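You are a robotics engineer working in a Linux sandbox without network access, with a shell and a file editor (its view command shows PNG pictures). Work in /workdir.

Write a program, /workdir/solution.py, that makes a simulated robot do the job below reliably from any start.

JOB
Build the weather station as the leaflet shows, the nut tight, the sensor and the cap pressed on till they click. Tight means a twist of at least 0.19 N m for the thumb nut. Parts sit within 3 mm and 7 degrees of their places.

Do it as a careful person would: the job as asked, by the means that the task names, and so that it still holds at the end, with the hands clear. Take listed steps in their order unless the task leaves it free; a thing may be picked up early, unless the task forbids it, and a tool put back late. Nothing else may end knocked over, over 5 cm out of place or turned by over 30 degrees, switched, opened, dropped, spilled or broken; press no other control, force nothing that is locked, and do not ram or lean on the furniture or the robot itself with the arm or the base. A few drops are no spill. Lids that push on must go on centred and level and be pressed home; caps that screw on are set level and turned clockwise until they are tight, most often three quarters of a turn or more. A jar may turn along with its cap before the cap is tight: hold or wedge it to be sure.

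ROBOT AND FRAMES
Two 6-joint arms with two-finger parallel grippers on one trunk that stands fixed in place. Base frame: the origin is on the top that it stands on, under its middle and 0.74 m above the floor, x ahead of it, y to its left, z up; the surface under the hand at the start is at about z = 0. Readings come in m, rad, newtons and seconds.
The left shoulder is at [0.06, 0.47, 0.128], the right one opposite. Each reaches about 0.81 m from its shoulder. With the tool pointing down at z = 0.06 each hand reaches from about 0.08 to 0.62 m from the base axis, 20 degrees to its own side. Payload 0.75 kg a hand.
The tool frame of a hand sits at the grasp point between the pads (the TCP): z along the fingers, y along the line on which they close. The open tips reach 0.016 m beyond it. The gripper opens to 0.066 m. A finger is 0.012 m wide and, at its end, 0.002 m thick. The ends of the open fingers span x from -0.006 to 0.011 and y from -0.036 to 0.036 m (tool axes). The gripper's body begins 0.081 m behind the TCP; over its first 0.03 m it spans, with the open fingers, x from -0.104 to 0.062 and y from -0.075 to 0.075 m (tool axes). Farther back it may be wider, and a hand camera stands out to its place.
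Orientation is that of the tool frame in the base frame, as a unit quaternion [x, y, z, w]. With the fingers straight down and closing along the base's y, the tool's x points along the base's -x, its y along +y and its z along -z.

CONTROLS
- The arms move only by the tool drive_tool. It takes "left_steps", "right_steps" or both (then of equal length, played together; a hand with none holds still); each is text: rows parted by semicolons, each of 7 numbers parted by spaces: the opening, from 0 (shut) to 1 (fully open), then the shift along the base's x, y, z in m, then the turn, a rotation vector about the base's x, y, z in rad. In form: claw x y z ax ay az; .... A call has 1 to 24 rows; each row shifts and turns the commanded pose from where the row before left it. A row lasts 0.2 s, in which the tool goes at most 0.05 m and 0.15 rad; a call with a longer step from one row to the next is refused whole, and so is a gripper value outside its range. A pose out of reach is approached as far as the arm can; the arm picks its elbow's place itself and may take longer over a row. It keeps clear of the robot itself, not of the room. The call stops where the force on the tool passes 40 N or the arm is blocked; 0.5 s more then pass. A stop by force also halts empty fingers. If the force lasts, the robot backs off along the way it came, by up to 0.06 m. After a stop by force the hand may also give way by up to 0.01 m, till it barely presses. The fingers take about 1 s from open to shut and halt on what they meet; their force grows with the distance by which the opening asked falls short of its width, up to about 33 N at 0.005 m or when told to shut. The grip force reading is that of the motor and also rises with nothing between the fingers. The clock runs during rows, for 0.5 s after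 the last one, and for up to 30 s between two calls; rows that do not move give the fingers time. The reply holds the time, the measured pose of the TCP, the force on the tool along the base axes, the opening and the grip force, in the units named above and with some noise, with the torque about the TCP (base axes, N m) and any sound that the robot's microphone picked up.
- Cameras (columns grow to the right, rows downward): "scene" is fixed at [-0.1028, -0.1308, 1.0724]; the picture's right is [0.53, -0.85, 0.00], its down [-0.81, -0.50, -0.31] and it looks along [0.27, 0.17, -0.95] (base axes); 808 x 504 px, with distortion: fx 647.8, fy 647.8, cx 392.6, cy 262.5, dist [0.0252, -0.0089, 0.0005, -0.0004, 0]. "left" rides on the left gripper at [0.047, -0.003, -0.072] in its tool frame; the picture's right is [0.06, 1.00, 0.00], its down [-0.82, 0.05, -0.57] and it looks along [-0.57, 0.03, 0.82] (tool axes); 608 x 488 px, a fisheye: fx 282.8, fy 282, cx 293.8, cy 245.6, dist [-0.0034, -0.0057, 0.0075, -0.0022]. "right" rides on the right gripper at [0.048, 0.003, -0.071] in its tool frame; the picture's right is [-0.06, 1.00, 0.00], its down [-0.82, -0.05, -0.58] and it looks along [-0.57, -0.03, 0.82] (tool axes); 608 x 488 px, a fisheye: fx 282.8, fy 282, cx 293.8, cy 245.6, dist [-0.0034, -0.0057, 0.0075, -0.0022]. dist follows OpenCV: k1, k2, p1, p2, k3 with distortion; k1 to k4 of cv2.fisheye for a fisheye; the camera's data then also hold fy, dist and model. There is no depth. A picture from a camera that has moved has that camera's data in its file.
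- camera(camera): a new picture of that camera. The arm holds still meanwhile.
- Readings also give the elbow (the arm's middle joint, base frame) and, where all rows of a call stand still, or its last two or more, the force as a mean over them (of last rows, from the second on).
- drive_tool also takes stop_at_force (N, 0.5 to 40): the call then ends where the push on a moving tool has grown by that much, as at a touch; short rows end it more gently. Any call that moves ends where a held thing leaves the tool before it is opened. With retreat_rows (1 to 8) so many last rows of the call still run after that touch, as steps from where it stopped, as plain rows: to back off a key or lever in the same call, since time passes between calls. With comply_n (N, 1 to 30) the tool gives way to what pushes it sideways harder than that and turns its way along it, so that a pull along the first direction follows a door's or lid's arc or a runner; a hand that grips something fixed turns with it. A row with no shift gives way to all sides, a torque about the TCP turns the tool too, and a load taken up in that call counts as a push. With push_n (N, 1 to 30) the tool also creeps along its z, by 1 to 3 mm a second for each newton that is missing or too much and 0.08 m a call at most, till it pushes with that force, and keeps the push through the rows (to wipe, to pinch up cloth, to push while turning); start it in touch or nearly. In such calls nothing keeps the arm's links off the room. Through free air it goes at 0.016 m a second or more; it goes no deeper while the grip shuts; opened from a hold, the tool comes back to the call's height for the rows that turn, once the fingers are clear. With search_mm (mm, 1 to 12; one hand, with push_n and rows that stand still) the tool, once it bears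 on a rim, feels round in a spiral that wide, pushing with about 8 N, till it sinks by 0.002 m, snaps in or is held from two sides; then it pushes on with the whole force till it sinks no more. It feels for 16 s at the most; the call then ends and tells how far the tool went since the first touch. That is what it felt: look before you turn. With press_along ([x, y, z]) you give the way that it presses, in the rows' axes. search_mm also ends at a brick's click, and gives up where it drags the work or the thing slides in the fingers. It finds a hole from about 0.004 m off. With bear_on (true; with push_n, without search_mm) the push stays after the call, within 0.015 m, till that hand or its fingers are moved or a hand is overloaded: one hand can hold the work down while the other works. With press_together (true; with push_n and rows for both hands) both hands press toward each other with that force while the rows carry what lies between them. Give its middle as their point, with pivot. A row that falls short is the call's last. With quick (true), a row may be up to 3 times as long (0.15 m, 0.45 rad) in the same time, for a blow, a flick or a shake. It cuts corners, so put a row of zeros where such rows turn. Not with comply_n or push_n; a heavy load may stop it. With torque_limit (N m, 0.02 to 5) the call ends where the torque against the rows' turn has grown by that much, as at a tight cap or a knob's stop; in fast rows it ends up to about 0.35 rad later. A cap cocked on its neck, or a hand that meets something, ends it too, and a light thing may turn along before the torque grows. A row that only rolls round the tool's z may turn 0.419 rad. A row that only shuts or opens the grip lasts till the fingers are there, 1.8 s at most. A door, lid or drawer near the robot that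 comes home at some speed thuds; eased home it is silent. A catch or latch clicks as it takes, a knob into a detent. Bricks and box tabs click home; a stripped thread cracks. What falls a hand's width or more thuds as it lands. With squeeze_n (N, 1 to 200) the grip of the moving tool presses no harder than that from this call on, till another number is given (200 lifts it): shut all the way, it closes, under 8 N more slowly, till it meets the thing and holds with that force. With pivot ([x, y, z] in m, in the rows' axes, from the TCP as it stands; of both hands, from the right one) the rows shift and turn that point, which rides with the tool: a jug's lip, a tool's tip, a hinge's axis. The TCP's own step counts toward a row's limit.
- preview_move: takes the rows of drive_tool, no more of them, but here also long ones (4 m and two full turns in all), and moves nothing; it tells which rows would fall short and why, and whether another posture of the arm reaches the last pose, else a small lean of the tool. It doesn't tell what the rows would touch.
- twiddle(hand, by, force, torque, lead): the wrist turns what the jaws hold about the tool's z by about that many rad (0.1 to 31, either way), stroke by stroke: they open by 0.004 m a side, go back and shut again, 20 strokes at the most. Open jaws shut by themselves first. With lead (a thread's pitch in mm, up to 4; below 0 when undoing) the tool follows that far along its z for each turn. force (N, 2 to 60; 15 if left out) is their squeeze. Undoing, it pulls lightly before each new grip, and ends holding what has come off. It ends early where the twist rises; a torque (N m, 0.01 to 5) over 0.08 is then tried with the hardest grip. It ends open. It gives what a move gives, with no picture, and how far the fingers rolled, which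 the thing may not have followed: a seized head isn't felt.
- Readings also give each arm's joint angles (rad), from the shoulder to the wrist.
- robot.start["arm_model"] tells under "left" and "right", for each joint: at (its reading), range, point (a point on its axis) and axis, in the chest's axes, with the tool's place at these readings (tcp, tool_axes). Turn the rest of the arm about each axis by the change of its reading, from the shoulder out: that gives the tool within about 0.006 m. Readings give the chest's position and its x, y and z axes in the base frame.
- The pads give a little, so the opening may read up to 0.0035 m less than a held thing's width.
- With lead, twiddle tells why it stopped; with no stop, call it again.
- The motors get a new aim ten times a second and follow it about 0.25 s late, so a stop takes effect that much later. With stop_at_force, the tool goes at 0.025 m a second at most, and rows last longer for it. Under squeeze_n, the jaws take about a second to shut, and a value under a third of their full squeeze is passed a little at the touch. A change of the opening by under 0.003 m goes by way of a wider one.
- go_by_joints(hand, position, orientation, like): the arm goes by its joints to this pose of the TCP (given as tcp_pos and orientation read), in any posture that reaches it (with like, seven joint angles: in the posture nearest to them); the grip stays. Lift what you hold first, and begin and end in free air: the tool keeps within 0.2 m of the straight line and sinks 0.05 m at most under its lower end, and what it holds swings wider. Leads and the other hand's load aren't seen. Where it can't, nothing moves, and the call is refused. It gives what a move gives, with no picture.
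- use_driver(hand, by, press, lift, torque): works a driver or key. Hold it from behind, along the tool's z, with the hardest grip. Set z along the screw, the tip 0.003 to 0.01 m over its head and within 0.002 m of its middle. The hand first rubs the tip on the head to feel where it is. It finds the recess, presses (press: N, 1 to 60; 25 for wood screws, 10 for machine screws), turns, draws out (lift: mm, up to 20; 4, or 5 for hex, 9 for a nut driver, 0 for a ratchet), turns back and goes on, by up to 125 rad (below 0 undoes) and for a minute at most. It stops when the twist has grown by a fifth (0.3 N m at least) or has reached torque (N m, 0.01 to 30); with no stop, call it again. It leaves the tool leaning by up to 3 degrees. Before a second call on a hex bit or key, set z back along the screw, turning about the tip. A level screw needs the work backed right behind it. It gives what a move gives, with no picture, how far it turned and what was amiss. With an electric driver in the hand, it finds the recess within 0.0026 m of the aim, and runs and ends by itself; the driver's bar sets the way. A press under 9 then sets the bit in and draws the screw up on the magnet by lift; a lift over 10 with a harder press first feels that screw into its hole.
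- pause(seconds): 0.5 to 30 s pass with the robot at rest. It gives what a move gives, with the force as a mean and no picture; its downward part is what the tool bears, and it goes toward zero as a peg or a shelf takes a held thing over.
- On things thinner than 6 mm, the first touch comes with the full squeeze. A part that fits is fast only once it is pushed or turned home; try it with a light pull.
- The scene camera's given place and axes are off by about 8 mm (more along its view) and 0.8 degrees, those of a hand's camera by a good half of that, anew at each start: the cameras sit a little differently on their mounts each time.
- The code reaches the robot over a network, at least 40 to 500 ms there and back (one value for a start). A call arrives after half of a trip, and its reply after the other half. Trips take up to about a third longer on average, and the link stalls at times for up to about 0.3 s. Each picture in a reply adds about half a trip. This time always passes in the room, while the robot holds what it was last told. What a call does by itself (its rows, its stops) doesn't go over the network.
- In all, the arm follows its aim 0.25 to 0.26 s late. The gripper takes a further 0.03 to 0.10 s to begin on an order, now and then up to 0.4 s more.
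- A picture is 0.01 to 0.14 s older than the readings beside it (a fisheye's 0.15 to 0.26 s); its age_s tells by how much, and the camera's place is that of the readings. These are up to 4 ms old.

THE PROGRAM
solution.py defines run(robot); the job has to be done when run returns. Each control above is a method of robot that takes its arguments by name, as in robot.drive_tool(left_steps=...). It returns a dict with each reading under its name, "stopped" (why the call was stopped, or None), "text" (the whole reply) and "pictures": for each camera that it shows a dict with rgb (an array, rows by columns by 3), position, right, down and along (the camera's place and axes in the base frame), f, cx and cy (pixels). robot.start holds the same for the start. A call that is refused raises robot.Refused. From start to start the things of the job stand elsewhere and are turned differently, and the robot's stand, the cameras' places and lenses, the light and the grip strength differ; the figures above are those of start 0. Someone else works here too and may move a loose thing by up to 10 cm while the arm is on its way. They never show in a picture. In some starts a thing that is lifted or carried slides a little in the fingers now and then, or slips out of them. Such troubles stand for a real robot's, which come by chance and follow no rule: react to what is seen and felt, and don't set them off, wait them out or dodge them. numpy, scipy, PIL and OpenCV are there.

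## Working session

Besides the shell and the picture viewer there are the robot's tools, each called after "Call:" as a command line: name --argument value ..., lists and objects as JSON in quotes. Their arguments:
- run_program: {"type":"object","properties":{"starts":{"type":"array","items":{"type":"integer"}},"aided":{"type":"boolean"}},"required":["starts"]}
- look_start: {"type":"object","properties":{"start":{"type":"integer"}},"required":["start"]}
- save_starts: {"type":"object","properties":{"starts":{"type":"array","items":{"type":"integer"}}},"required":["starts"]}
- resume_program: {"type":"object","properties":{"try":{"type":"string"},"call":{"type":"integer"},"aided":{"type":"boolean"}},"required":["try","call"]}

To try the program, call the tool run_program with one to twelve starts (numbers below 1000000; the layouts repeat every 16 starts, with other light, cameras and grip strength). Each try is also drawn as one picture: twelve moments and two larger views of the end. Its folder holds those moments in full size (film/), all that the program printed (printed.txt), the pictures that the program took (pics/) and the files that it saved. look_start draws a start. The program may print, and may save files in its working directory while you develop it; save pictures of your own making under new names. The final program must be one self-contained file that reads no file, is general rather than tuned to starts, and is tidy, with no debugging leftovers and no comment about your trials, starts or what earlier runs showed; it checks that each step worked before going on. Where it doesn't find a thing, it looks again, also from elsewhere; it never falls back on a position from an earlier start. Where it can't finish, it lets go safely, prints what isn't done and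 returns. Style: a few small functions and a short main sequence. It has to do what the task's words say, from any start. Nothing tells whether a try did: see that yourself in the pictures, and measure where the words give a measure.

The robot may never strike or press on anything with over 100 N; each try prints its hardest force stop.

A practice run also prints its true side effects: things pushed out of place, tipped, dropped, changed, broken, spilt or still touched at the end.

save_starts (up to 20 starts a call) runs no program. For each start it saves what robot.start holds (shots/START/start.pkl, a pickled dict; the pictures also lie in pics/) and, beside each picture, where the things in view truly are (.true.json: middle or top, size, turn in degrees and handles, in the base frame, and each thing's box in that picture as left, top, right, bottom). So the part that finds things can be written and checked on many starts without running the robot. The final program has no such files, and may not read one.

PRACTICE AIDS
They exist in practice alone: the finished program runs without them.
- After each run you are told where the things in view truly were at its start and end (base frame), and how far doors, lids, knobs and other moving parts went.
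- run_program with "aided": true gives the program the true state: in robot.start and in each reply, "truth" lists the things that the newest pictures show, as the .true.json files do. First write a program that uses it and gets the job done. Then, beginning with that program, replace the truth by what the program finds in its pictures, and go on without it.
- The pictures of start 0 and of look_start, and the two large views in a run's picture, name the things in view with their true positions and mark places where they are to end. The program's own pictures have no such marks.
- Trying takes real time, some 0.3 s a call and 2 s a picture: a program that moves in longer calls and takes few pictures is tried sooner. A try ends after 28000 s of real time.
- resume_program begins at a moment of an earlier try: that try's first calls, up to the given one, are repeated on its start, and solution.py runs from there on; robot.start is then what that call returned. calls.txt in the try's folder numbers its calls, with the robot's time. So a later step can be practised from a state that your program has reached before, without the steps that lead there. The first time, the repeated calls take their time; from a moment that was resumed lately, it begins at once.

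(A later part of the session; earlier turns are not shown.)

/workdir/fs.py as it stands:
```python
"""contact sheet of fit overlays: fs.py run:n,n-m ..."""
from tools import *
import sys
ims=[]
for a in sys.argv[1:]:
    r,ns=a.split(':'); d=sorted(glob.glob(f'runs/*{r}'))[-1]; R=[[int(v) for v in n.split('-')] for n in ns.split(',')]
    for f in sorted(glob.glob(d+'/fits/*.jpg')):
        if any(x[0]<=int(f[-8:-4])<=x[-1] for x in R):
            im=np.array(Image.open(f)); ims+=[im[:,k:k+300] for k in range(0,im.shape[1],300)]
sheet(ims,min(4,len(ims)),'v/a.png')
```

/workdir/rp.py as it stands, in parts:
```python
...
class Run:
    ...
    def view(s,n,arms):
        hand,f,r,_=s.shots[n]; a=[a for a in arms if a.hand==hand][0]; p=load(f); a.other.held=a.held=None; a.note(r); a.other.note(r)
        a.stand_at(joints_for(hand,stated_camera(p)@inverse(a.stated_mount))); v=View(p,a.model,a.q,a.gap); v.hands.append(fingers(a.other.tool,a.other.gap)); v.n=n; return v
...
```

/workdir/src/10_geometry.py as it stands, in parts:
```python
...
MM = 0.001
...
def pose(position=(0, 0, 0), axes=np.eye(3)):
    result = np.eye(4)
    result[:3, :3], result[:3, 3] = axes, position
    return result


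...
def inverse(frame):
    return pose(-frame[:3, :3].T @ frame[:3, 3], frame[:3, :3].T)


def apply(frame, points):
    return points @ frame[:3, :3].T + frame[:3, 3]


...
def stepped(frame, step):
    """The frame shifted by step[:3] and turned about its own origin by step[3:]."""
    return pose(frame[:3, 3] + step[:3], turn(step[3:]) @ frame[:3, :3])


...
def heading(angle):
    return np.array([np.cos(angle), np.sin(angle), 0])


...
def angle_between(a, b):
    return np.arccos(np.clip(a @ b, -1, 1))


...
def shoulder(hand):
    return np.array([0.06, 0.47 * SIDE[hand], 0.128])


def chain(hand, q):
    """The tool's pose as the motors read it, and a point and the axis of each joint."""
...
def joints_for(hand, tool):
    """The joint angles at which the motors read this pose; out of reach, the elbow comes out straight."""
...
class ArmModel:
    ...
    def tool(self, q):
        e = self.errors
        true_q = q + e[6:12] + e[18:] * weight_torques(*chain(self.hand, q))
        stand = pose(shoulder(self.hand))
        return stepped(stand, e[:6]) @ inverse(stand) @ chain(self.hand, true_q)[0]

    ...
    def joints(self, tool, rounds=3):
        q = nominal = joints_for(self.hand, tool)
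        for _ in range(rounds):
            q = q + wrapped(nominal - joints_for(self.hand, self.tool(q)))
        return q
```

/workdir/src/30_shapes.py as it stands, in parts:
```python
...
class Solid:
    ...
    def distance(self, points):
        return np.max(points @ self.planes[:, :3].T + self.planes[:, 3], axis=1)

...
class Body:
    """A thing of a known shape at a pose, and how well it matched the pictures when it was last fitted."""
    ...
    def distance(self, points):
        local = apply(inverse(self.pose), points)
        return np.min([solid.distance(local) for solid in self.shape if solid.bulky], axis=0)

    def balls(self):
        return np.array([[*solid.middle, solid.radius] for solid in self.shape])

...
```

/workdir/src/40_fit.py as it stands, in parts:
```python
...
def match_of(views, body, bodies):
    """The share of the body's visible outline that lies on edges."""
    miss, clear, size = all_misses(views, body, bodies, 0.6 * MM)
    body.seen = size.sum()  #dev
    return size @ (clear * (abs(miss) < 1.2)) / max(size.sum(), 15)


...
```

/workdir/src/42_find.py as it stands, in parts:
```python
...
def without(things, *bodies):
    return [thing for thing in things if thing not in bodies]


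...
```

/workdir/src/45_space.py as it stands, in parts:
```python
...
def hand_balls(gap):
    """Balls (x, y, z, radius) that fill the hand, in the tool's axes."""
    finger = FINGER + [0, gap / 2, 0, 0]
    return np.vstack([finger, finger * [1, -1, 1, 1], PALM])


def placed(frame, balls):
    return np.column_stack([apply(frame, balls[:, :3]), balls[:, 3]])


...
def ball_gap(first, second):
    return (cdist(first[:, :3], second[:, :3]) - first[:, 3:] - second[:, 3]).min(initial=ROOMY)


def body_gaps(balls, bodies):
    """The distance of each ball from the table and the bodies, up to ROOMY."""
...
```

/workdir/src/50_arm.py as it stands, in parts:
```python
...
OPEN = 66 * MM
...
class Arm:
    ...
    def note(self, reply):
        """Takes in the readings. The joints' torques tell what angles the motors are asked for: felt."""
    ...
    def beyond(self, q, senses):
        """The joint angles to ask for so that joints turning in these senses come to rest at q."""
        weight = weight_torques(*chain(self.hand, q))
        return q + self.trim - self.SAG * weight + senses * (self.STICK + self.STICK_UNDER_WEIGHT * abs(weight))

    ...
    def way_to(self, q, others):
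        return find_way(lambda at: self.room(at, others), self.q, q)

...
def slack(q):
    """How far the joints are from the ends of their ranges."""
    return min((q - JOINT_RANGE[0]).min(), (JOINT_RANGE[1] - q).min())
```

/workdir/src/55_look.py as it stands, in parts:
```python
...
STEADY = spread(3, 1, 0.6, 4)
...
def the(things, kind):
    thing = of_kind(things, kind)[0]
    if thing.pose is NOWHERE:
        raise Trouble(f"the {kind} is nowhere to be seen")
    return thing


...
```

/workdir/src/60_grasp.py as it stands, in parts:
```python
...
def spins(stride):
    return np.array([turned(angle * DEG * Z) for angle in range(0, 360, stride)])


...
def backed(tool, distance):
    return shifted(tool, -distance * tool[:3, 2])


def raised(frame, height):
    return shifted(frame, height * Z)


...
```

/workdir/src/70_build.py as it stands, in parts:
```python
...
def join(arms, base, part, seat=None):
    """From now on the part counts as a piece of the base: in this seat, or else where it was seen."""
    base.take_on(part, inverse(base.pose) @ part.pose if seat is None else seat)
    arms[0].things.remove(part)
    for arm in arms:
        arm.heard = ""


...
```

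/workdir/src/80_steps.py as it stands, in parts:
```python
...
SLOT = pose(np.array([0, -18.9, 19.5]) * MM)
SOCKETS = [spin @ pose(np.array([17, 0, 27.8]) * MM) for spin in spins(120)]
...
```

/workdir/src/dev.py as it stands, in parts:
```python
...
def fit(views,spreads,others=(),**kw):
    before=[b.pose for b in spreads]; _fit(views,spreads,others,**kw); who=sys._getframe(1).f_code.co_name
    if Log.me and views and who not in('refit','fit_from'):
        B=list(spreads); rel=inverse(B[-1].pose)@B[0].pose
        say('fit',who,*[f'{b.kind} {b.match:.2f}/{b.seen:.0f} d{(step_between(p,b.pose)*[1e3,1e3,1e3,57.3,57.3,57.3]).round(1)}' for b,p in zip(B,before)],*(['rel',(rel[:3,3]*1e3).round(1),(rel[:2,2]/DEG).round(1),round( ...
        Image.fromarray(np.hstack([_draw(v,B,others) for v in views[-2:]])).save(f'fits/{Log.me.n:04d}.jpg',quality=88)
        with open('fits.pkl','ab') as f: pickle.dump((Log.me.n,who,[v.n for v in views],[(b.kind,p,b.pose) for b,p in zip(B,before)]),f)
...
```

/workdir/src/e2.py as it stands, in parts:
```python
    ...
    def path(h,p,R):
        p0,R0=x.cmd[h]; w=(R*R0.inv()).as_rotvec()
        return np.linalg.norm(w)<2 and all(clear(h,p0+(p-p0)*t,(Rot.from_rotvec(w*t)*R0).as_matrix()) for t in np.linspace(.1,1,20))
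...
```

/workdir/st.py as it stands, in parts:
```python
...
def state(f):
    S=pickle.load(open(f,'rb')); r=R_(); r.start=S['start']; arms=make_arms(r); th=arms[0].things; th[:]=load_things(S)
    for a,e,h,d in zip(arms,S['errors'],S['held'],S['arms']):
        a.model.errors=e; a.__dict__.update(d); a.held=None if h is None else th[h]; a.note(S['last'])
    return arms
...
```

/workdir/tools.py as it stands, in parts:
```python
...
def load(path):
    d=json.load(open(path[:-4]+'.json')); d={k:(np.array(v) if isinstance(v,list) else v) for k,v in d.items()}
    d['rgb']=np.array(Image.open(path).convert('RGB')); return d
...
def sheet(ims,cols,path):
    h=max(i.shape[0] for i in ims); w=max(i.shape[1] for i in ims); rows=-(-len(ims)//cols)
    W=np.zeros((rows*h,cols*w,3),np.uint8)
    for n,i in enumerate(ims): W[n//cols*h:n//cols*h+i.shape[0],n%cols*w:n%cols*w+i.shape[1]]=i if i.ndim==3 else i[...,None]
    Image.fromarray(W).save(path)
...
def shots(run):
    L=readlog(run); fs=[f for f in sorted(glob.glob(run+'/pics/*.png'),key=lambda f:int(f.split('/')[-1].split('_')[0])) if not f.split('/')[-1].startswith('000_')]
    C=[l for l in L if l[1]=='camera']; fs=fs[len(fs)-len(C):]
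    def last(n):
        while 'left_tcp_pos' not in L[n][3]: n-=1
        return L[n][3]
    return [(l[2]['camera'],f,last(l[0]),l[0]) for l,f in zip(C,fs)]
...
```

```bash
cd /workdir && cp -r src src_bak6 && grep -v "settle\|newest\| fit observe" runs/039_start105/dev.txt | cut -c1-260 | head -70
```

```text
23 drift [ 0.01 -0.01 -0.02 -0.05 -0.02  0.05]
65 stock board 0.92 [ 250. -241.   -1.] foot 0.89 [137.   6.  -1.] louvre 0.94 [310. 306.   1.] louvre 0.95 [105. 164.   0.] louvre 0.96 [262.  98.  -1.] louvre 0.83 [102. 355.   0.] roof 0.99 [212. 202.  -0.] hub 1.00 [ 199. -276.   11.] cup 0.95 [  52. -192.
65 STEP the sensor
65 SAVE 0 t=117 cpu=33
65 plan sensor right 6.54 120.00 14.00 [ 0.78 -0.01  2.5  -0.2   1.2   2.92] [ 1.    0.73  1.25  0.4   0.77 -0.81]
67 seek take sensor 0.98/146 d[-0.5 -0.6 -0.5  0.9 -0.4  0.1]
69 seek take sensor 0.99/318 d[-0.6 -0.5  0.3  0.7 -0.1  0.3]
73 gap 12.90 14.00
81 handy foot 5.65 8.10 1.93 [190.  20.   0.] 3.61 3.67
81 plan foot right 3.67 20.00 5.80 [ 1.39  0.2   1.57  0.04  1.06 -0.15] [ 1.35  0.29  1.43 -0.12  1.12  0.34]
83 seek take foot 0.88/732 d[ 0.4 -0.4  0.9 -0.3  0.   0.3]
85 seek take foot 0.87/1640 d[-0.2 -0.1  0.4 -0.1 -0.  -0. ]
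88 gap 5.30 5.80
94 watch 0.31 False
95 watch 0.38 False
98 seek observe foot 0.80/2832 d[-1.8  0.1 -0.2  0.   0.1 -0.4]
98 SAVE handy0 t=221 cpu=37
98 plan sensor left 1.64 60.00 14.00 [-0.78  0.4   1.87 -0.76  0.58 -1.8 ] [-1.51  0.36  2.17  1.87  0.68 -2.43]
101 seek take sensor 1.00/118 d[-1.6  1.7 -0.  -0.5  0.1 -0.1]
103 seek take sensor 1.00/273 d[-0.1 -0.4  0.1 -1.7  0.2  0.2]
105 drift [-0.   -0.01 -0.01  0.04  0.   -0.04]
108 drift [-0.   -0.02 -0.    0.04  0.   -0.04]
109 drift [-0.   -0.01  0.    0.04  0.   -0.04]
110 drift [-0.   -0.01 -0.    0.05  0.   -0.05]
111 drift [-0.   -0.01  0.    0.04  0.   -0.05]
112 drift [-0.01 -0.01  0.01  0.04 -0.01 -0.04]
113 drift [-0.   -0.01 -0.    0.04  0.   -0.04]
114 gap 12.90 14.00
114 watch 1.76 False
118 TROUBLE the left arm finds no free way ['succeeds', 'mount_sensor', 'put_on', 'bring', 'carry', 'travel']
118 SAVE t118 t=268 cpu=48
183 stock board 0.92 [ 250. -241.   -1.] foot 0.88 [188.  20.  -1.] louvre 0.96 [310. 306.   1.] louvre 0.93 [105. 164.  -0.] louvre 0.93 [262.  98.  -0.] louvre 0.80 [101. 355.  -0.] roof 0.98 [212. 202.  -0.] hub 1.00 [ 199. -276.   11.] cup 0.93 [  52. -193
190 rest sensor [185, 187, 190] 0.84 [0. 1. 0.] 0.84 [0. 1. 0.] 0.82 [0. 1. 0.] 0.82 [0. 1. 0.]
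190 plan sensor left 1.49 60.00 14.00 [-0.78  0.41  1.82 -0.68  0.65 -1.87] [-1.52  0.36  2.17  1.86  0.69 -2.43]
193 seek take sensor 0.99/119 d[-0.2  0.4  0.2 -0.5  0.   0.4]
195 seek take sensor 0.99/274 d[ 0.3  0.  -0.1 -1.9  0.2  0.3]
198 gap 12.90 14.00
198 watch 1.76 False
203 TROUBLE the left arm finds no free way ['succeeds', 'mount_sensor', 'put_on', 'bring', 'carry', 'travel']
203 SAVE t203 t=464 cpu=72
206 drift [-0.   -0.01 -0.01  0.03 -0.   -0.04]
242 drift [ 0.02 -0.01 -0.01 -0.03  0.01  0.04]
273 stock board 0.92 [ 250. -241.   -1.] foot 0.89 [188.  20.  -1.] louvre 0.97 [310. 306.   1.] louvre 0.92 [105. 164.   0.] louvre 0.96 [262.  98.  -1.] louvre 0.84 [102. 355.   0.] roof 1.00 [212. 202.   0.] hub 1.00 [ 199. -277.   11.] cup 0.92 [  52. -192
281 rest sensor [275, 278, 281] 0.85 [0. 1. 0.] 0.84 [0. 1. 0.] 0.83 [0. 1. 0.] 0.81 [0. 1. 0.]
281 plan sensor left 1.98 60.00 14.00 [-0.78  0.4   1.86 -0.76  0.61 -1.83] [-1.52  0.36  2.17  1.86  0.69 -2.42]
284 seek take sensor 0.98/121 d[-0.4  0.7  0.1 -0.5  0.  -0.7]
286 seek take sensor 0.99/278 d[-0.  -0.1 -0.4 -1.7  0.2 -0.7]
294 drift [-0.01 -0.01 -0.    0.04 -0.01 -0.05]
297 gap 12.90 14.00
297 watch 1.76 False
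302 TROUBLE the left arm finds no free way ['succeeds', 'mount_sensor', 'put_on', 'bring', 'carry', 'travel']
302 SAVE t302 t=682 cpu=95
371 stock board 0.92 [ 250. -241.   -1.] foot 0.87 [188.  19.  -1.] louvre 0.97 [310. 306.   1.] louvre 0.90 [105. 164.   0.] louvre 0.93 [262.  98.  -0.] louvre 0.80 [102. 355.   0.] roof 0.99 [212. 202.  -0.] hub 1.00 [ 199. -277.   10.] cup 0.92 [  52. -193
379 rest sensor [373, 376, 379] 0.89 [0. 1. 0.] 0.88 [0. 1. 0.] 0.88 [0. 1. 0.] 0.86 [0. 1. 0.]
379 handy foot 1.92 4.51 1.92 [190.  20.   0.] 4.69 inf
379 plan sensor left 2.95 60.00 14.00 [-0.77  0.42  1.83 -0.74  0.65 -1.83] [-1.52  0.36  2.17  1.86  0.69 -2.42]
382 seek take sensor 1.00/121 d[-0.1  0.4 -0.  -0.7  0.1 -0.4]
384 seek take sensor 1.00/277 d[-0.1  0.3 -0.4 -1.8  0.   0.7]
395 gap 12.90 14.00
395 watch 1.76 False
400 TROUBLE the left arm finds no free way ['succeeds', 'mount_sensor', 'put_on', 'bring', 'carry', 'travel']
400 SAVE t400 t=898 cpu=115
430 drift [ 0.02 -0.   -0.02 -0.05  0.01  0.05]
462 drift [-0.01 -0.   -0.01  0.05 -0.   -0.05]
472 stock board 0.92 [ 250. -241.   -1.] foot 0.86 [188.  19.  -1.] louvre 0.96 [310. 306.   0.] louvre 0.93 [105. 163.  -0.] louvre 0.94 [262.  98.  -0.] louvre 0.83 [102. 355.   0.] roof 0.99 [212. 202.  -0.] hub 1.00 [ 200. -277.   11.] cup 0.91 [  52. -192
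480 rest sensor [474, 477, 480] 0.87 [0. 1. 0.] 0.87 [0.  1.  0.1] 0.82 [-0.  1.  0.] 0.77 [0.  1.  0.1]
480 plan sensor left 3.87 60.00 14.00 [-0.79  0.41  1.83 -0.66  0.63 -1.91] [-1.52  0.36  2.17  1.85  0.69 -2.42]
483 seek take sensor 0.99/120 d[-0.1  0.2 -0.1 -0.8  0.1 -0.1]
485 seek take sensor 0.98/275 d[-0.1 -0.  -0.3 -1.9  0.4  0.4]
490 drift [-0.   -0.01  0.    0.04 -0.01 -0.04]
```

```bash
cd /workdir && sed -n '/STEP cup 1/,$p' runs/039_start92/dev.txt | grep -v "settle\|newest\| seek observe" | cut -c1-230
```

```text
584 STEP cup 1
584 SAVE 10 t=1201 cpu=264
584 watch 0.71 True
584 watch 0.67 False
587 fit observe rotor 0.98/915 d[ 0. -0. -0. -0. -0.  0.]
587 plan cup right 1.17 90.00 4.20 [0.59 0.62 1.35 0.12 1.18 1.31] [1.01 0.47 1.82 2.07 1.12 2.32]
590 seek take cup 0.97/333 d[ 1.4  1.4  0.7  4.6 -4.8 -4.5]
592 seek take cup 0.92/721 d[ 0.   0.4 -0.4  0.5 -1.4  0.2]
595 gap 4.00 4.20
595 watch 1.50 True
598 watch 1.77 False
601 fit observe rotor 0.94/1275 d[-0.  0.  0.  0.  0.  0.]
601 fit observe cup 0.81/570 d[-0.3  0.3  0.   0.2  0.   0.3] rotor 0.94/1276 d[ 0. -0.  0.  0. -0. -0.] rel [ -9.4 -15.1  65.4] [ 1.1 -2.1] -116
604 fit observe rotor 0.94/1211 d[ 0.  0. -0.  0. -0.  0.]
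604 fit observe cup 0.82/542 d[-0.   0.  -0.   0.4  0.3 -0. ] rotor 0.93/1210 d[-0.  0. -0.  0.  0.  0.] rel [ -6.4 -13.7  49.4] [ 1.  -1.1] -120
607 dip 9.60 [-0.88 -0.58 15.1 ] [-0.9  0.6  0.4]
608 dip 9.60 [ 0.48 -0.97 14.13] [-2.3 -2.5  0.1]
609 dip 9.60 [ 0.94 -1.37 11.54] [ 2.6  3.3 -1.6]
610 dip 3.80 [ 1.12 -1.19  5.68] [-1.   0.3 -1.2]
611 dip -2.00 [ 0.78 -1.55  1.19] [-0.3  1.6  0.9]
613 fit observe rotor 0.82/1120 d[ 0.  -0.   0.  -0.  -0.1  0.1]
613 fit observe cup 0.83/388 d[-0.3  0.3 -0.  -0.2 -0.3  0.3] rotor 0.85/1128 d[ 0.2 -0.2  0.  -0.  -0.1  0. ] rel [ -8.5 -14.4  28.8] [ 0.6 -0.7] -121
619 fit observe rotor 0.87/900 d[-0.1  0.2 -0.   0.1  0.1 -0.1]
619 fit sits cup 0.85/459 d[-0.1 -0.6  0.8  2.   0.1 -0.2] rotor 0.89/893 d[ 0.4 -0.6  0.1 -0.1 -0.1  0.1] rel [ -8.9 -14.9  28.5] [ 1.1 -1.8] -120
619 seated cup [ 0.37 -0.2   0.71] 2.09
619 STEP cup 2
619 SAVE 11 t=1276 cpu=285
619 watch 0.67 False
622 watch 0.62 False
626 fit observe rotor 0.86/1242 d[ 0.  -0.  -0.  -0.1  0.1 -0.1]
626 plan cup right 2.70 94.98 32.20 [ 0.83 -0.15  2.55 -0.02  1.07 -0.03] [ 0.67  0.46  1.66 -0.32  0.84 -1.7 ]
628 seek take cup 0.93/348 d[ 0.  -0.4 -0.1  1.5 -1.9  0.1]
630 seek take cup 0.85/798 d[ 0.1 -0.1 -0.  -1.3 -1.7  0.3]
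633 gap 32.60 32.20
640 handy rotor 0.00 inf 0.00 [226.6   97.95 140.44] 1.50 1.57
640 plan rotor left 1.57 0.00 52.00 [-1.15  0.17  1.57 -0.01  1.37 -1.27] [-1.15  0.17  1.57 -0.01  1.37 -2.51]
642 seek take rotor 0.95/734 d[ 0.3 -0.3  0.3 -0.2 -0.  -0.2]
644 seek take rotor 0.94/1693 d[ 0.   0.2 -0.1  0.3 -0.2  0. ]
648 gap 50.80 52.00
653 watch 2.00 False
654 watch 0.25 False
658 fit observe rotor 0.84/1305 d[ 0.   0.   0.  -0.1 -0.  -0.1]
658 SAVE handy11 t=1386 cpu=317
658 plan cup right 1.32 90.00 4.20 [0.54 0.6  1.4  0.11 1.24 0.53] [ 1.5   0.43  1.88 -2.42  0.88  1.11]
660 seek take cup 0.76/326 d[ 0.4 -0.4 -0.7 -0.6  2.2  0.7]
662 seek take cup 0.70/714 d[ 0.5 -0.3  0.4 -0.6  0.2 -0.2]
666 gap 4.00 4.20
666 watch 1.59 False
670 watch 1.34 True
672 fit observe rotor 0.83/1588 d[ 0.   0.  -0.  -0.  -0.  -0.1]
672 fit observe cup 0.77/638 d[-0.1  0.   0.1 -0.1  0.1  1.2] rotor 0.85/1591 d[ 0.   0.1 -0.   0.1 -0.1  0.3] rel [-7.8 16.  67.5] [-0.3 -0.6] 123
675 fit observe rotor 0.77/1555 d[ 0. -0.  0. -0. -0. -0.]
675 fit observe cup 0.83/578 d[0.  0.2 0.  0.  0.1 0.2] rotor 0.76/1563 d[ 0.  -0.   0.   0.1 -0.1 -0.1] rel [-7.2 13.4 48. ] [0.9 0.2] 119
678 dip 9.60 [ 1.12 -1.01 10.34] [-0.1  6.1 -1.9]
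679 dip 3.80 [ 1.16 -0.41  4.02] [-0.6  1.9 -1.2]
680 dip -2.00 [ 1.27 -0.46  1.2 ] [-0.4  1.6 -2.1]
682 fit observe rotor 0.79/1481 d[ 0.  0. -0. -0. -0. -0.]
682 fit observe cup 0.68/374 d[ 0.1  0.8  0.1 -1.1  0.4  0.7] rotor 0.82/1485 d[-0.  -0.   0.  -0.  -0.   0.1] rel [-8.7 14.6 28. ] [-1.3 -1.3] 118
688 fit observe rotor 0.66/1385 d[ 0.7  0.9  0.6  1.9 -0.9 -0.3]
688 fit sits cup 0.71/558 d[ 0.8 -1.   1.1  3.5 -0.4 -2.3] rotor 0.72/1355 d[-0.  -0.1  0.5  1.1 -0.4 -0.5] rel [-8.3 13.6 28.6] [-2. -1.] 118
688 seated cup [-1.12  0.4   0.76] 2.27
688 STEP cup 3
688 SAVE 12 t=1466 cpu=343
688 watch 0.51 False
689 TEXT drive_tool {} heard: thud
690 watch 0.30 False
693 fit observe rotor 0.14/1422 d[-0.3 -0.4 -0.1  0.2 -0.1 -0.2]
693 TROUBLE the rotor is not where it should be ['succeeds', 'mount_cup', 'put_on', 'look_over', 'observe']
693 SAVE t693 t=1489 cpu=363
756 stock board 0.89 [ 238. -127.   -1.] foot 0.74 [224.  98.   0.] cup 0.84 [ 520. -102.    7.]
756 watch 0.60 False
757 watch 0.29 False
760 fit observe rotor 0.66/1423 d[ 0.1 -0.2 -0.2 -0.1 -0.1  0.1]
760 plan cup right 3.04 84.92 32.20 [0.57 0.83 1.05 0.49 0.92 2.12] [0.6  0.79 1.11 0.44 1.6  0.7 ]
763 seek take cup 0.90/352 d[ 0.7 -0.8 -0.9  1.  -0.4  0.4]
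765 seek take cup 0.85/805 d[-0.2  0.4 -0.8  0.6  0.1  0.2]
770 gap 31.70 32.20
777 handy rotor 0.00 inf 0.00 [224.4   97.24 140.43] 1.71 2.09
777 plan rotor left 2.09 0.00 52.00 [-1.16  0.16  1.58 -0.01  1.36 -2.14] [-1.16  0.17  1.57 -0.01  1.37 -0.16]
779 seek take rotor 0.63/903 d[-0.2  0.1  0.4  0.5  0.2 -0.4]
781 seek take rotor 0.60/2055 d[-0.1  0.4  0.  -0.1  0.1  0.2]
784 gap 50.50 52.00
789 watch 0.73 False
791 watch 0.26 False
795 fit observe rotor 0.65/1701 d[-0.1  0.  -0.1 -0.   0.1 -0.6]
795 SAVE handy12 t=1761 cpu=435
795 plan cup right 2.66 92.58 32.20 [0.75 0.52 1.52 0.09 1.07 0.92] [ 0.4   0.34  1.83  0.07  1.02 -1.11]
798 seek take cup 0.99/333 d[ 0.6 -0.2  1.8  0.8  3.  -0.7]
800 seek take cup 0.99/748 d[-0.5  0.4  0.6  0.6  1.   0.3]
803 gap 31.70 32.20
810 handy rotor 0.00 inf 0.00 [223.59  97.6  140.78] 1.92 2.09
810 plan rotor left 2.09 0.00 52.00 [-1.15  0.18  1.55 -0.03  1.39  1.43] [-1.16  0.17  1.57 -0.01  1.37 -0.16]
812 seek take rotor 0.65/901 d[-0.4 -0.4 -0.1 -0.7 -0.7 -0.4]
814 seek take rotor 0.66/2043 d[-0.1 -0.   0.2 -0.2 -0.1 -0.1]
818 gap 50.80 52.00
823 watch 0.52 False
825 watch 0.25 False
828 fit observe rotor 0.62/1730 d[-0.  -0.  -0.  -0.1  0.   0. ]
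828 SAVE handy12 t=1873 cpu=478
828 plan cup right 1.79 90.00 4.20 [0.44 0.36 1.8  0.04 0.98 2.35] [1.14 0.38 1.97 2.5  0.9  2.05]
831 seek take cup 0.82/349 d[ 3.7  2.3  0.3 -1.9 -2.  -0.5]
833 seek take cup 0.87/738 d[-0.3 -0.5  0.2  0.1 -0.9  0.2]
836 gap 3.90 4.20
836 watch 1.61 False
840 watch 1.36 True
842 fit observe rotor 0.70/1945 d[ 0.   0.   0.   0.2  0.  -0. ]
842 fit observe cup 0.68/644 d[-0.   0.1  0.   0.  -0.  -0. ] rotor 0.70/1948 d[-0.   0.   0.   0.1  0.  -0. ] rel [16.6 -1.1 68.8] [0.9 1.1] -1
845 fit observe rotor 0.68/1893 d[ 0. -0.  0. -0. -0. -0.]
845 fit observe cup 0.68/579 d[-0.1  0.2  0.  -0.2  0.1  0.1] rotor 0.68/1893 d[ 0.  0. -0.  0. -0. -0.] rel [14.5  0.4 49.3] [-0.2 -0.9] 0
850 dip 9.60 [ 1.28 -0.89  9.53] [1.2 0.9 0. ]
851 dip 3.80 [ 1.21 -0.78  3.98] [-0.7 -0.2 -0.7]
852 dip -2.00 [ 1.53 -0.79  0.54] [-0.8 -1.  -0.1]
854 fit observe rotor 0.66/1643 d[ 0.1 -0.2  0.  -0.1 -0.2  0.5]
854 fit observe cup 0.78/377 d[-0.1  0.1 -0.  -0.2 -0.1  0.1] rotor 0.67/1632 d[ 0.  -0.2  0.1 -0.   0.1  0. ] rel [16.8  0.3 28.2] [-0.5 -0.9] -2
860 fit observe rotor 0.71/1546 d[-0.1 -0.4  0.  -0.2  0.2  0.1]
860 fit sits cup 0.77/494 d[-0.2 -0.4  0.4 -0.1 -0.9  0.3] rotor 0.70/1555 d[-0.  -0.3  0.  -0.   0.1  0. ] rel [17.2  0.  28.1] [ 1.  -0.4] 0
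860 seated cup [0.23 0.04 0.32] 1.06
```

```bash
cd /workdir && export OMP_NUM_THREADS=1; cat b6.py; python b6.py 039_start92 right 682 690 | cut -c1-200; python fs.py 039_start92:682-693; cat src/45_space.py
```

```text
from off import *
run=sorted(glob.glob('runs/*'+sys.argv[1]))[-1]; h=sys.argv[2]; a,b=map(int,sys.argv[3:5]); L=readlog(run)
for n,name,kw,r in L:
    if h+'_steps' in kw and a<=n<=b:
        R=np.array([row.split() for row in kw[h+'_steps'].split(';')],float)
        print(n,len(R),r['time_s'],'op%.0f'%(R[0,0]*66),'cmd',(R[:,1:4].sum(0)*1e3).round(1),'pos',(np.array(r[h+'_tcp_pos'])*1e3).round(1),'F',r[h+'_wrist_force'],'gap',r[h+'_finger_gap'],r[h+'_grasp_force'],r.get('heard',''))
683 5 1461.6 op0 cmd [-0.2 -1.4 -7.9] pos [202.4  94.4 169.9] F [-0.1, 6.1, 1.5] gap 0.0039 26.1 
684 5 1463.2 op0 cmd [-1.4  1.7 10.5] pos [202.5  94.4 170.2] F [0.8, -0.2, -1.6] gap 0.0039 26.2 
685 2 1464.5 op18 cmd [0. 0. 0.] pos [202.4  94.6 173.7] F [-0.4, -0.1, 0.2] gap 0.0175 0.1 
686 7 1466.5 op18 cmd [-17.1 -24.3   0.4] pos [186.6  70.7 176.7] F [1.0, -1.6, 1.9] gap 0.0179 0.0 
689 24 1479.4 op18 cmd [172.7 -94.5  86.3] pos [357.9 -22.6 249.9] F [1.3, 2.1, -7.1] gap 0.0179 0.1 thud
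690 18 1483.6 op18 cmd [-143.1   86.7    0.2] pos [215.8  62.7 257.4] F [1.1, -0.6, -1.8] gap 0.0179 0.0 


# ---------------------------------------------------------------- free space

ROOMY = 25 * MM
PALM = np.array([[52, 0, -80, 16], [32, 0, -87, 13], [-12, 0, -118, 33], [-52, 0, -126, 17], [0, 0, -158, 43], [0, 0, -200, 43],
                 *[[x, y, -94, 20] for x in (-11, 7) for y in (-28, 0, 28)],
                 *[[x, y, -88, 22] for x in (-11, 7) for y in (-61, 61)],
                 *[[x, y, z, 19] for x, z in ((-77, -120), (-97, -111)) for y in (-10, 10)]]) * MM
FINGER = np.array([[0.3, 1.8, 13, 2.4], [6.5, 1.8, 13, 2.4], [-1.5, 4, 5, 4.3], [6.7, 4, 5, 4.3], [-4.5, 7, -7, 6.5], [7.7, 7, -7, 6.5],
                   [-8, 11, -22, 9.5], [9, 11, -22, 9.5], [-13, 17, -44, 15], [10, 17, -44, 15], [-2, 17, -66, 19]]) * MM


def hand_balls(gap):
    """Balls (x, y, z, radius) that fill the hand, in the tool's axes."""
    finger = FINGER + [0, gap / 2, 0, 0]
    return np.vstack([finger, finger * [1, -1, 1, 1], PALM])


def placed(frame, balls):
    return np.column_stack([apply(frame, balls[:, :3]), balls[:, 3]])


def rod(start, end, radii):
    return np.column_stack([np.linspace(start, end, len(radii)), np.array(radii) * MM])


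def link_balls(hand, q):
    root, _, elbow, wrist, _, _ = chain(hand, q)[1]
    return np.vstack([rod(root, elbow, [75, 55, 45, 45, 50, 60]), rod(elbow, wrist, [60, 58, 50, 35, 35, 42, 45, 45])[1:-1]])


def ball_gap(first, second):
    return (cdist(first[:, :3], second[:, :3]) - first[:, 3:] - second[:, 3]).min(initial=ROOMY)


def body_gaps(balls, bodies):
    """The distance of each ball from the table and the bodies, up to ROOMY."""
    gaps = np.minimum(ROOMY, balls[:, 2] - balls[:, 3])
    apart = cdist([body.pose[:3, 3] for body in bodies], balls[:, :3]) - balls[:, 3]
    for body, distances in zip(bodies, apart):
        near = distances < body.radius + ROOMY
        if near.any():
            gaps[near] = np.minimum(gaps[near], body.distance(balls[near, :3]) - balls[near, 3])
    return gaps


def between(start, end, stride=0.05):
    return np.linspace(start, end, int(length((end - start) * [1, 1, 0.8, 0.5, 0.5, 0.3]) / stride) + 2)[1:]


def find_way(room, start, end):
    """Joint angles to pass on a way from start to end; room(q) tells how much room the arm has at q."""
    ends = [(q, room(q)) for q in (start, end)]

    def free(way, wanted):
        return all(room(q) > min(wanted, *(have + 0.04 * length(q - at) - 3 * MM for at, have in ends)) for q in way)

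    if free(between(start, end), 0.9 * ROOMY):
        return [end]
    trees = [[start]], [[end]]
    for boldness in np.minimum(np.arange(700) / 200, 1):
        via = start + (end - start) * np.clip(DICE.uniform(-0.3, 1.3), 0, 1)
        via = np.clip(via + DICE.normal([0, -0.6, -0.2, 0, 0, 0], [1, 0.7, 1, 1, 1, 1]) * (0.25 + 0.6 * boldness), *EASY_RANGE)
        wanted, reached = (0.9 - 0.5 * boldness) * ROOMY, []
        for tree in trees if free([via], wanted) else ():
            nearest = sorted(tree, key=lambda way: length(way[-1] - via) + 0.5 * len(way))[:2]
            way = next((way for way in nearest if free(between(way[-1], via), wanted)), None)
            if way:
                tree.append(way + [via])
                reached.append(way)
        if len(reached) == 2:
            return reached[0][1:] + [via] + reached[1][::-1]
    return None
```

View /workdir/v/a.png

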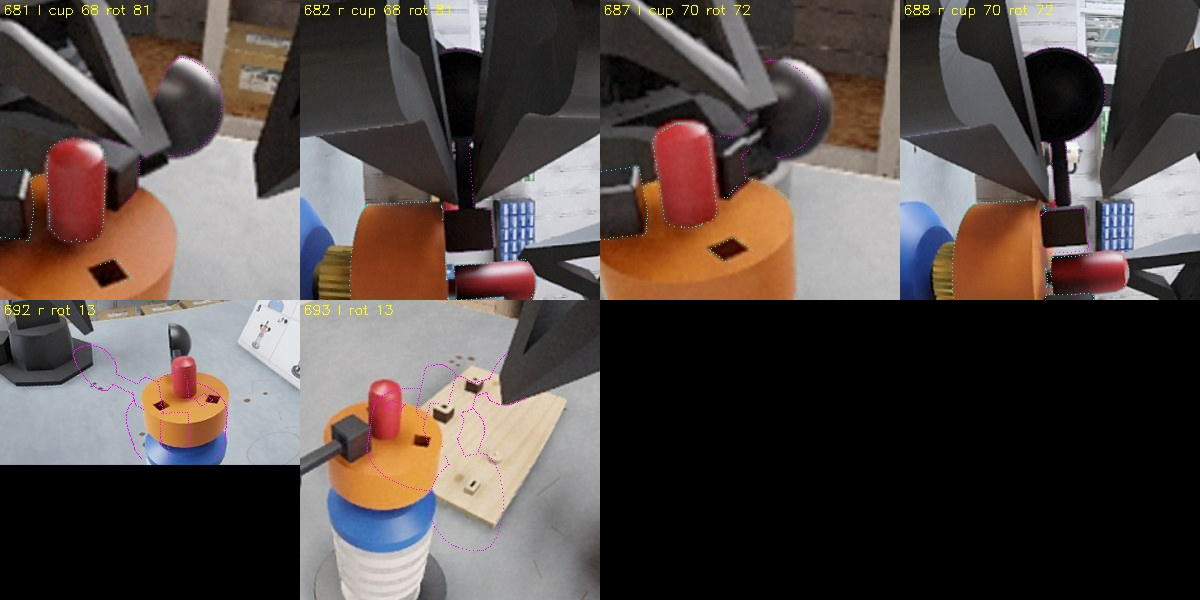

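```bash
cd /workdir && export OMP_NUM_THREADS=1; cat > q18.py <<'E'
from rp import *
def parts(a,q,others=np.zeros((0,4))):
    hand,links=a.balls(q); whole=np.vstack([hand,links[3:]]); wrist=chain(a.hand,q)[1][3]-shoulder(a.hand)
    o={b.kind:body_gaps(whole,[b]) for b in without(a.things,a.held)}
    s=[f'{k}:{g.min()/MM:.1f}@{g.argmin()}' for k,g in o.items() if g.min()<.02]
    read=placed(chain(a.hand,q)[0],hand_balls(OPEN))
    return ' '.join(s[:4])+' self %.0f barred %.0f wrist %.0f other %.0f slack %.2f'%(ball_gap(hand,links[:8])/MM,np.min(a.barred.distance(read[:,:3])-read[:,3])/MM,(wrist@heading(q[0]))/MM-40,ball_gap(whole,others)/MM,slack(q))
if __name__=='__main__':
    arms=state('runs/039_start92/state_12.pkl'); a=arms[1]
    for d in (-30,-15,0,7,15,30,45,60): print(d+30,parts(a,a.model.joints(backed(a.tool,d*MM))))
    arms=state('runs/039_start105/state_t118.pkl'); a=arms[0]; oth=np.vstack(a.other.balls())
    print('start',a.q,parts(a,a.q,oth), a.other.q)
    foot=the(a.things,'foot')
    for sp in spins(180):
        t=raised(foot.pose@SLOT@sp@inverse(a.grip),25.5*MM); q=a.model.joints(t); print(q,parts(a,q,oth))
        if slack(q)>-.1:
            import time
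            for k in range(3): t0=time.time(); w=a.way_to(q,oth); print(w and len(w),time.time()-t0)
E
python q18.py; grep "^69[0-3]" runs/039_start92/dev.txt | cut -c1-150
```

```text
0 foot:16.2@3 rotor:-7.6@5 self 25 barred 67 wrist 366 other 25 slack 0.49
15 post:13.6@38 rotor:-4.1@3 self 25 barred 65 wrist 353 other 25 slack 0.50
30 post:-0.0@38 rotor:-0.2@1 self 25 barred 63 wrist 341 other 25 slack 0.51
37 post:-5.3@38 rotor:-0.5@2 self 25 barred 62 wrist 335 other 25 slack 0.52
45 post:-11.4@38 rotor:1.7@0 self 25 barred 62 wrist 329 other 25 slack 0.52
60 post:-25.5@40 rotor:13.3@11 self 25 barred 61 wrist 316 other 25 slack 0.54
75 post:-40.2@40 self 25 barred 60 wrist 305 other 25 slack 0.56
90 post:-32.5@41 self 25 barred 58 wrist 293 other 25 slack 0.58
start [-0.77  0.29  1.88 -0.72  0.65 -1.86]  self 25 barred 225 wrist 351 other 25 slack 0.43 [ 0.4  -0.44  1.97 -0.    1.64  0.22]
[-1.52  0.28  2.17  1.78  0.65 -2.31] foot:2.2@42 self 25 barred 54 wrist 292 other 25 slack 0.43
None 4.509119510650635
None 4.543720483779907
None 4.244480609893799
[-1.13  1.31  0.2  -0.65  2.57  2.51] foot:-12.5@6 self 25 barred 100 wrist 565 other 25 slack -0.45
690 watch 0.30 False
693 seek observe rotor 0.09/1769 d[ 0.6  0.6  0.8  0.1 -0.  -0. ]
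693 fit observe rotor 0.14/1422 d[-0.3 -0.4 -0.1  0.2 -0.1 -0.2]
693 TROUBLE the rotor is not where it should be ['succeeds', 'mount_cup', 'put_on', 'look_over', 'observe']
693 SAVE t693 t=1489 cpu=363
```

```bash
cd /workdir && export OMP_NUM_THREADS=1; sed -n 1,100p src/30_shapes.py | grep -n "class Body" -A45; cat > q19.py <<'E'
from rp import *
for d in sorted(glob.glob('runs/039_*')+glob.glob('runs/038_*')+glob.glob('runs/037_*'))[int(sys.argv[1])::2]:
    if not os.path.exists(d+'/state_12.pkl'): continue
    R=Run(d[5:]); out=[]
    for n0,f in R.states:
        if not (f.endswith(('_11.pkl','_12.pkl','t693.pkl'))): continue
        F=[x for x in R.fits if x[0]>n0 and x[1]=='observe']; F=[x for x in F if x[0]==F[0][0]][-1]
        arms=state(f); V=[R.view(k,arms) for k in F[2]]; th=arms[0].things; ro=the(th,'rotor'); ro.pose=F[3][0][2]
        fit(V,{ro:STEADY},without(th,ro),reach=2.5*MM); fit(V,{ro:STEADY},without(th,ro),reach=1.5*MM)
        o=[]
        for seat in SOCKETS:
            there=rotor_has=ro.distance(apply(ro.pose,seat[None,:3,3]))[0]<=0
            sol=[s for s in ro.shape if s.colour=='black' and angle_between(s.middle*(X+Y),seat[:3,0])<1]
            c=Body('cup',ro.pose,sol) if sol else Body('cup',ro.pose@seat)
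            m=match_of(V,c,th+[c]); o.append(('%.2f' if sol else '(%.2f)')%m)
        out.append(' '.join(sorted(o)))
    print(d[5:],' | '.join(out),flush=True)
E
(python q19.py 0 > a0.txt 2>&1 &); python q19.py 1 2>&1 | tail -20; sleep 5; tail -20 a0.txt
```

```text
46:class Body:
47-    """A thing of a known shape at a pose, and how well it matched the pictures when it was last fitted."""
48-
49-    def __init__(self, kind, frame, shape=None):
50-        self.kind, self.pose, self.shape = kind, frame, shape or SHAPES[kind]
51-        self.radius = max(length(solid.corners).max() for solid in self.shape)
52-        self.match, self.handled = 0.0, False
53-
54-    def corners(self):
55-        return apply(self.pose, np.vstack([solid.corners for solid in self.shape]))
56-
57-    def middle(self):
58-        return apply(self.pose, self.shape[0].middle)
59-
60-    def distance(self, points):
61-        local = apply(inverse(self.pose), points)
62-        return np.min([solid.distance(local) for solid in self.shape if solid.bulky], axis=0)
63-
64-    def balls(self):
65-        return np.array([[*solid.middle, solid.radius] for solid in self.shape])
66-
67-    def take_on(self, part, seat):
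68-        """Makes the part, at this pose in the body's own axes, a piece of the body."""
69-        added = [Solid(solid.colour, apply(seat, solid.corners) / MM, solid.traced) for solid in part.shape]
70-        self.__init__(self.kind, self.pose, self.shape + added)
71-
72-
73-def lathe(*rings, sides=48):
74-    """Corners of a round piece from (radius, height) pairs."""
75-    return np.array([r * heading(a) + z * Z for r, z in rings for a in np.arange(sides) * 2 * np.pi / sides])
76-
77-
78-def box(xs, ys, zs, bevel=0.0):
79-    corners = np.array(list(itertools.product(xs, ys, zs)), float)
80-    inward = np.sign(corners.mean(axis=0) - corners) * bevel
81-    return np.vstack([corners + inward * (1 - axis) for axis in (X, Y, Z)]) if bevel else corners
82-
83-
84-def spun(corners, vector):
85-    return corners @ turn(vector).T
86-
87-
88-def disc(colour, radius, height):
89-    return Solid(colour, lathe((radius, height), (radius, height + 0.02), sides=16 + int(radius)))
90-
91-
037_start65 (0.06) (0.07) (0.70) | (0.10) (0.62) (0.66)
037_start67 (0.06) (0.19) (0.81) | (0.15) (0.62) (0.65)
037_start69 (0.08) (0.11) (0.78) | (0.08) (0.69) (0.79)
037_start71 (0.06) (0.09) (0.76) | (0.08) (0.67) (0.74)
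037_start75 (0.06) (0.12) (0.74) | (0.08) (0.41) (0.44)
038_start77 (0.08) (0.09) (0.71) | (0.06) (0.66) (0.84)
038_start81 (0.08) (0.12) (0.62) | (0.15) (0.52) (0.87)
039_start104 (0.08) (0.19) (0.76) | (0.06) (0.68) (0.75)
039_start106 (0.02) (0.15) (0.86) | (0.10) (0.48) (0.80)
039_start91 (0.05) (0.06) (0.80) | (0.03) (0.65) (0.68)
039_start94 (0.06) (0.10) (0.84) | (0.21) (0.61) (0.78)
039_start96 (0.12) (0.19) (0.76) | (0.05) (0.70) (0.85)
039_start99 (0.04) (0.14) (0.73) | (0.09) (0.59) (0.73)
037_start64 (0.09) (0.23) (0.75) | (0.07) (0.54) (0.56)
037_start66 (0.04) (0.16) (0.71) | (0.08) (0.67) (0.76)
037_start68 (0.10) (0.11) (0.65) | (0.09) (0.60) (0.63)
037_start70 (0.11) (0.11) (0.71) | (0.05) (0.43) (0.56)
037_start72 (0.10) (0.12) (0.69) | (0.11) (0.61) (0.71)
037_start74 (0.08) (0.11) (0.69) | (0.11) (0.63) (0.69)
038_start76 (0.06) (0.15) (0.87) | (0.06) (0.51) (0.72)
038_start89 (0.05) (0.13) (0.62) | (0.15) (0.57) (0.74)
039_start100 (0.04) (0.08) (0.80) | (0.03) (0.75) (0.80)
039_start86 (0.04) (0.07) (0.78) | (0.08) (0.54) (0.68)
039_start92 (0.11) (0.19) (0.75) | (0.10) (0.10) (0.29) | (0.11) (0.15) (0.27)
039_start95 (0.06) (0.15) (0.30) | (0.10) (0.35) (0.56)
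039_start98 (0.06) (0.08) (0.75) | (0.09) (0.71) (0.76)
```

```bash
cd /workdir && export OMP_NUM_THREADS=1; sed -i "s/angle_between(s.middle\*(X+Y),seat\[:3,0\])<1/s.middle@seat[:3,0]>0/; s/m=match_of(V,c,th+\[c\]); o.append(('%.2f' if sol else '(%.2f)')%m)/m=match_of(V,c,th+[c]); m2=max(match_of([v],c,th+[c]) for v in V); o.append(('%d\/%d' if sol else '(%d\/%d)')%(100*m,100*m2))/" q19.py; (python q19.py 0 > a0.txt 2>&1 &); python q19.py 1 2>&1 | tail -20; sleep 5; tail -20 a0.txt
```

```text
037_start65 (5/7) (6/7) 79/96 | (10/10) 63/83 84/85
037_start67 (19/20) (6/8) 68/82 | (14/24) 75/75 79/80
037_start69 (10/22) (7/7) 85/97 | (8/9) 74/82 79/90
037_start71 (6/7) (8/14) 87/97 | (7/10) 57/68 77/90
037_start75 (12/14) (5/11) 81/83 | (7/18) 66/88 67/72
038_start77 (7/25) (8/9) 75/79 | (5/10) 84/96 86/100
038_start81 (11/14) (8/12) 87/100 | (15/19) 77/84 90/100
039_start104 (19/28) (8/24) 85/91 | (6/9) 75/86 79/87
039_start106 (15/17) (2/2) 72/92 | (9/10) 65/84 76/89
039_start91 (4/4) (5/8) 87/96 | (3/3) 74/91 79/81
039_start94 (10/11) (6/9) 74/76 | (21/25) 70/70 74/74
039_start96 (12/12) (19/23) 77/90 | (4/6) 82/87 90/91
039_start99 (13/16) (4/4) 87/88 | (8/10) 80/87 83/85
037_start64 (22/24) (9/12) 93/98 | (7/8) 77/81 84/88
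037_start66 (15/33) (4/10) 71/75 | (7/9) 77/85 81/83
037_start68 (10/15) (11/14) 81/94 | (9/11) 78/82 84/87
037_start70 (11/12) (11/20) 72/72 | (5/7) 73/82 89/97
037_start72 (11/13) (9/12) 80/80 | (10/26) 69/76 84/93
037_start74 (10/15) (8/10) 65/78 | (11/15) 64/66 71/72
038_start76 (15/21) (5/8) 73/73 | (5/10) 74/78 83/93
038_start89 (12/22) (4/6) 83/92 | (14/28) 60/60 73/80
039_start100 (3/8) (7/11) 85/87 | (2/3) 79/82 93/97
039_start86 (4/4) (7/8) 76/79 | (7/12) 79/98 86/98
039_start92 (11/16) (18/22) 72/72 | (10/12) 13/15 27/35 | (14/17) 10/11 59/70
039_start95 (14/22) (5/7) 65/92 | (9/10) 76/77 85/88
039_start98 (6/9) (7/14) 77/80 | (9/27) 76/76 78/85
```

```bash
cd /workdir && export OMP_NUM_THREADS=1; cat > q20.py <<'E'
from q18 import *
R=Run('039_start92'); arms=state('runs/039_start92/state_12.pkl')
for n in (689,690,691):
    _,name,kw,r=R.L[n]
    if name!='drive_tool': print(n,name); continue
    a=[a for a in arms if a.hand+'_steps' in kw][0]; rows=np.array([x.split() for x in kw[a.hand+'_steps'].split(';')],float)
    for i,row in enumerate(rows):
        a.aim=stepped(a.aim,row[1:]); qa=joints_for(a.hand,a.aim); q=qa-(a.beyond(qa,0)-qa)
        if i<8 or i%3==0: print(n,a.hand,i,(a.model.tool(q)[:3,3]/MM).round(),q.round(1),parts(a,q,np.vstack(a.other.balls())).split(' self')[0])
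    for b in arms: b.note(r)
    print(r['time_s'],r.get('heard'))
E
python q20.py; python - <<'E'
from rp import *
R=Run('039_start92'); sheet([load(R.shots[n][1])['rgb'][::-1,::-1] for n in (687,688,692,693)],2,'v/a.png')
E
```

```text
689 right 0 [187.  64. 210.] [ 1.5  0.3  2.  -2.4  1.   1.2] post:8.0@40 rotor:11.1@3
689 right 1 [203.  48. 248.] [ 1.5  0.2  2.  -2.4  1.   1.3] post:18.4@40
689 right 2 [218.  30. 284.] [ 1.4  0.2  2.  -2.4  1.   1.3] 
689 right 3 [232.   8. 319.] [ 1.4  0.1  2.1 -2.4  1.   1.4] 
689 right 4 [243. -16. 352.] [ 1.4 -0.   2.1 -2.4  1.   1.5] 
689 right 5 [253. -43. 384.] [ 1.3 -0.1  2.1 -2.5  1.   1.5] 
689 right 6 [261. -71. 413.] [ 1.3 -0.2  2.1 -2.5  1.   1.6] 
689 right 7 [ 266. -102.  441.] [ 1.3 -0.3  2.1 -2.5  1.   1.7] 
689 right 9 [ 288. -124.  434.] [ 1.2 -0.3  2.2 -2.5  1.   1.7] 
689 right 12 [ 341. -115.  331.] [ 1.1 -0.1  2.2 -2.4  1.1  1.6] 
689 right 15 [ 382. -136.  229.] [ 1.1  0.2  2.3 -2.3  1.3  1.4] 
689 right 18 [393. -75. 207.] [ 1.1  0.2  2.  -2.1  0.8  1.2] 
689 right 21 [364.   5. 216.] [ 1.1  0.2  1.8 -1.8  0.4  0.9] 
1479.4 thud
690 right 0 [339. -30. 278.] [ 1.2  0.1  1.8 -1.5  0.7  0.5] 
690 right 1 [326. -47. 289.] [ 1.3  0.   1.8 -1.4  0.9  0.4] 
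690 right 2 [311. -65. 296.] [ 1.3 -0.   1.8 -1.3  1.   0.2] 
690 right 3 [293. -84. 299.] [ 1.4 -0.1  1.8 -1.2  1.1  0.1] 
690 right 4 [ 272. -103.  299.] [ 1.4 -0.1  1.8 -1.   1.2 -0.1] 
690 right 5 [265. -87. 282.] [ 1.4 -0.1  1.8 -0.9  1.1 -0.1] 
690 right 6 [258. -71. 267.] [ 1.4 -0.   1.7 -0.8  1.1 -0.1] 
690 right 7 [249. -54. 255.] [ 1.4 -0.   1.7 -0.7  1.  -0.1] 
690 right 9 [232. -19. 240.] [ 1.3  0.   1.7 -0.5  0.9 -0. ] 
690 right 12 [213.  35. 238.] [ 1.3  0.1  1.6 -0.1  0.7 -0. ] 
690 right 15 [210.  69. 249.] [ 1.3  0.2  1.5  0.1  0.6 -0. ] 
1483.6 None
691 left 0 [247. 122. 224.] [-0.8  0.2  1.4 -0.5  1.7  1.8] 
691 left 1 [249. 136. 240.] [-0.8  0.2  1.4 -0.5  1.7  1.8] 
691 left 2 [251. 149. 256.] [-0.7  0.1  1.5 -0.6  1.7  1.7] 
691 left 3 [252. 163. 272.] [-0.7  0.1  1.5 -0.7  1.8  1.6] 
691 left 4 [251. 176. 288.] [-0.6  0.   1.5 -0.7  1.8  1.6] 
691 left 5 [246. 172. 278.] [-0.7  0.   1.5 -0.7  1.7  1.4] 
691 left 6 [242. 168. 269.] [-0.7 -0.   1.6 -0.6  1.7  1.3] 
691 left 7 [238. 165. 260.] [-0.7 -0.   1.6 -0.6  1.6  1.2] 
691 left 9 [231. 160. 244.] [-0.8 -0.1  1.7 -0.5  1.5  0.9] 
691 left 12 [223. 154. 228.] [-0.9 -0.1  1.8 -0.3  1.3  0.6] 
691 left 15 [217. 146. 221.] [-1.1 -0.2  1.9 -0.1  1.1  0.2] 
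691 left 18 [206. 134. 222.] [-1.2 -0.3  2.   0.   1.  -0.2] 
691 left 21 [201. 130. 224.] [-1.2 -0.3  2.   0.1  0.9 -0.3] 
1489.0 None
```

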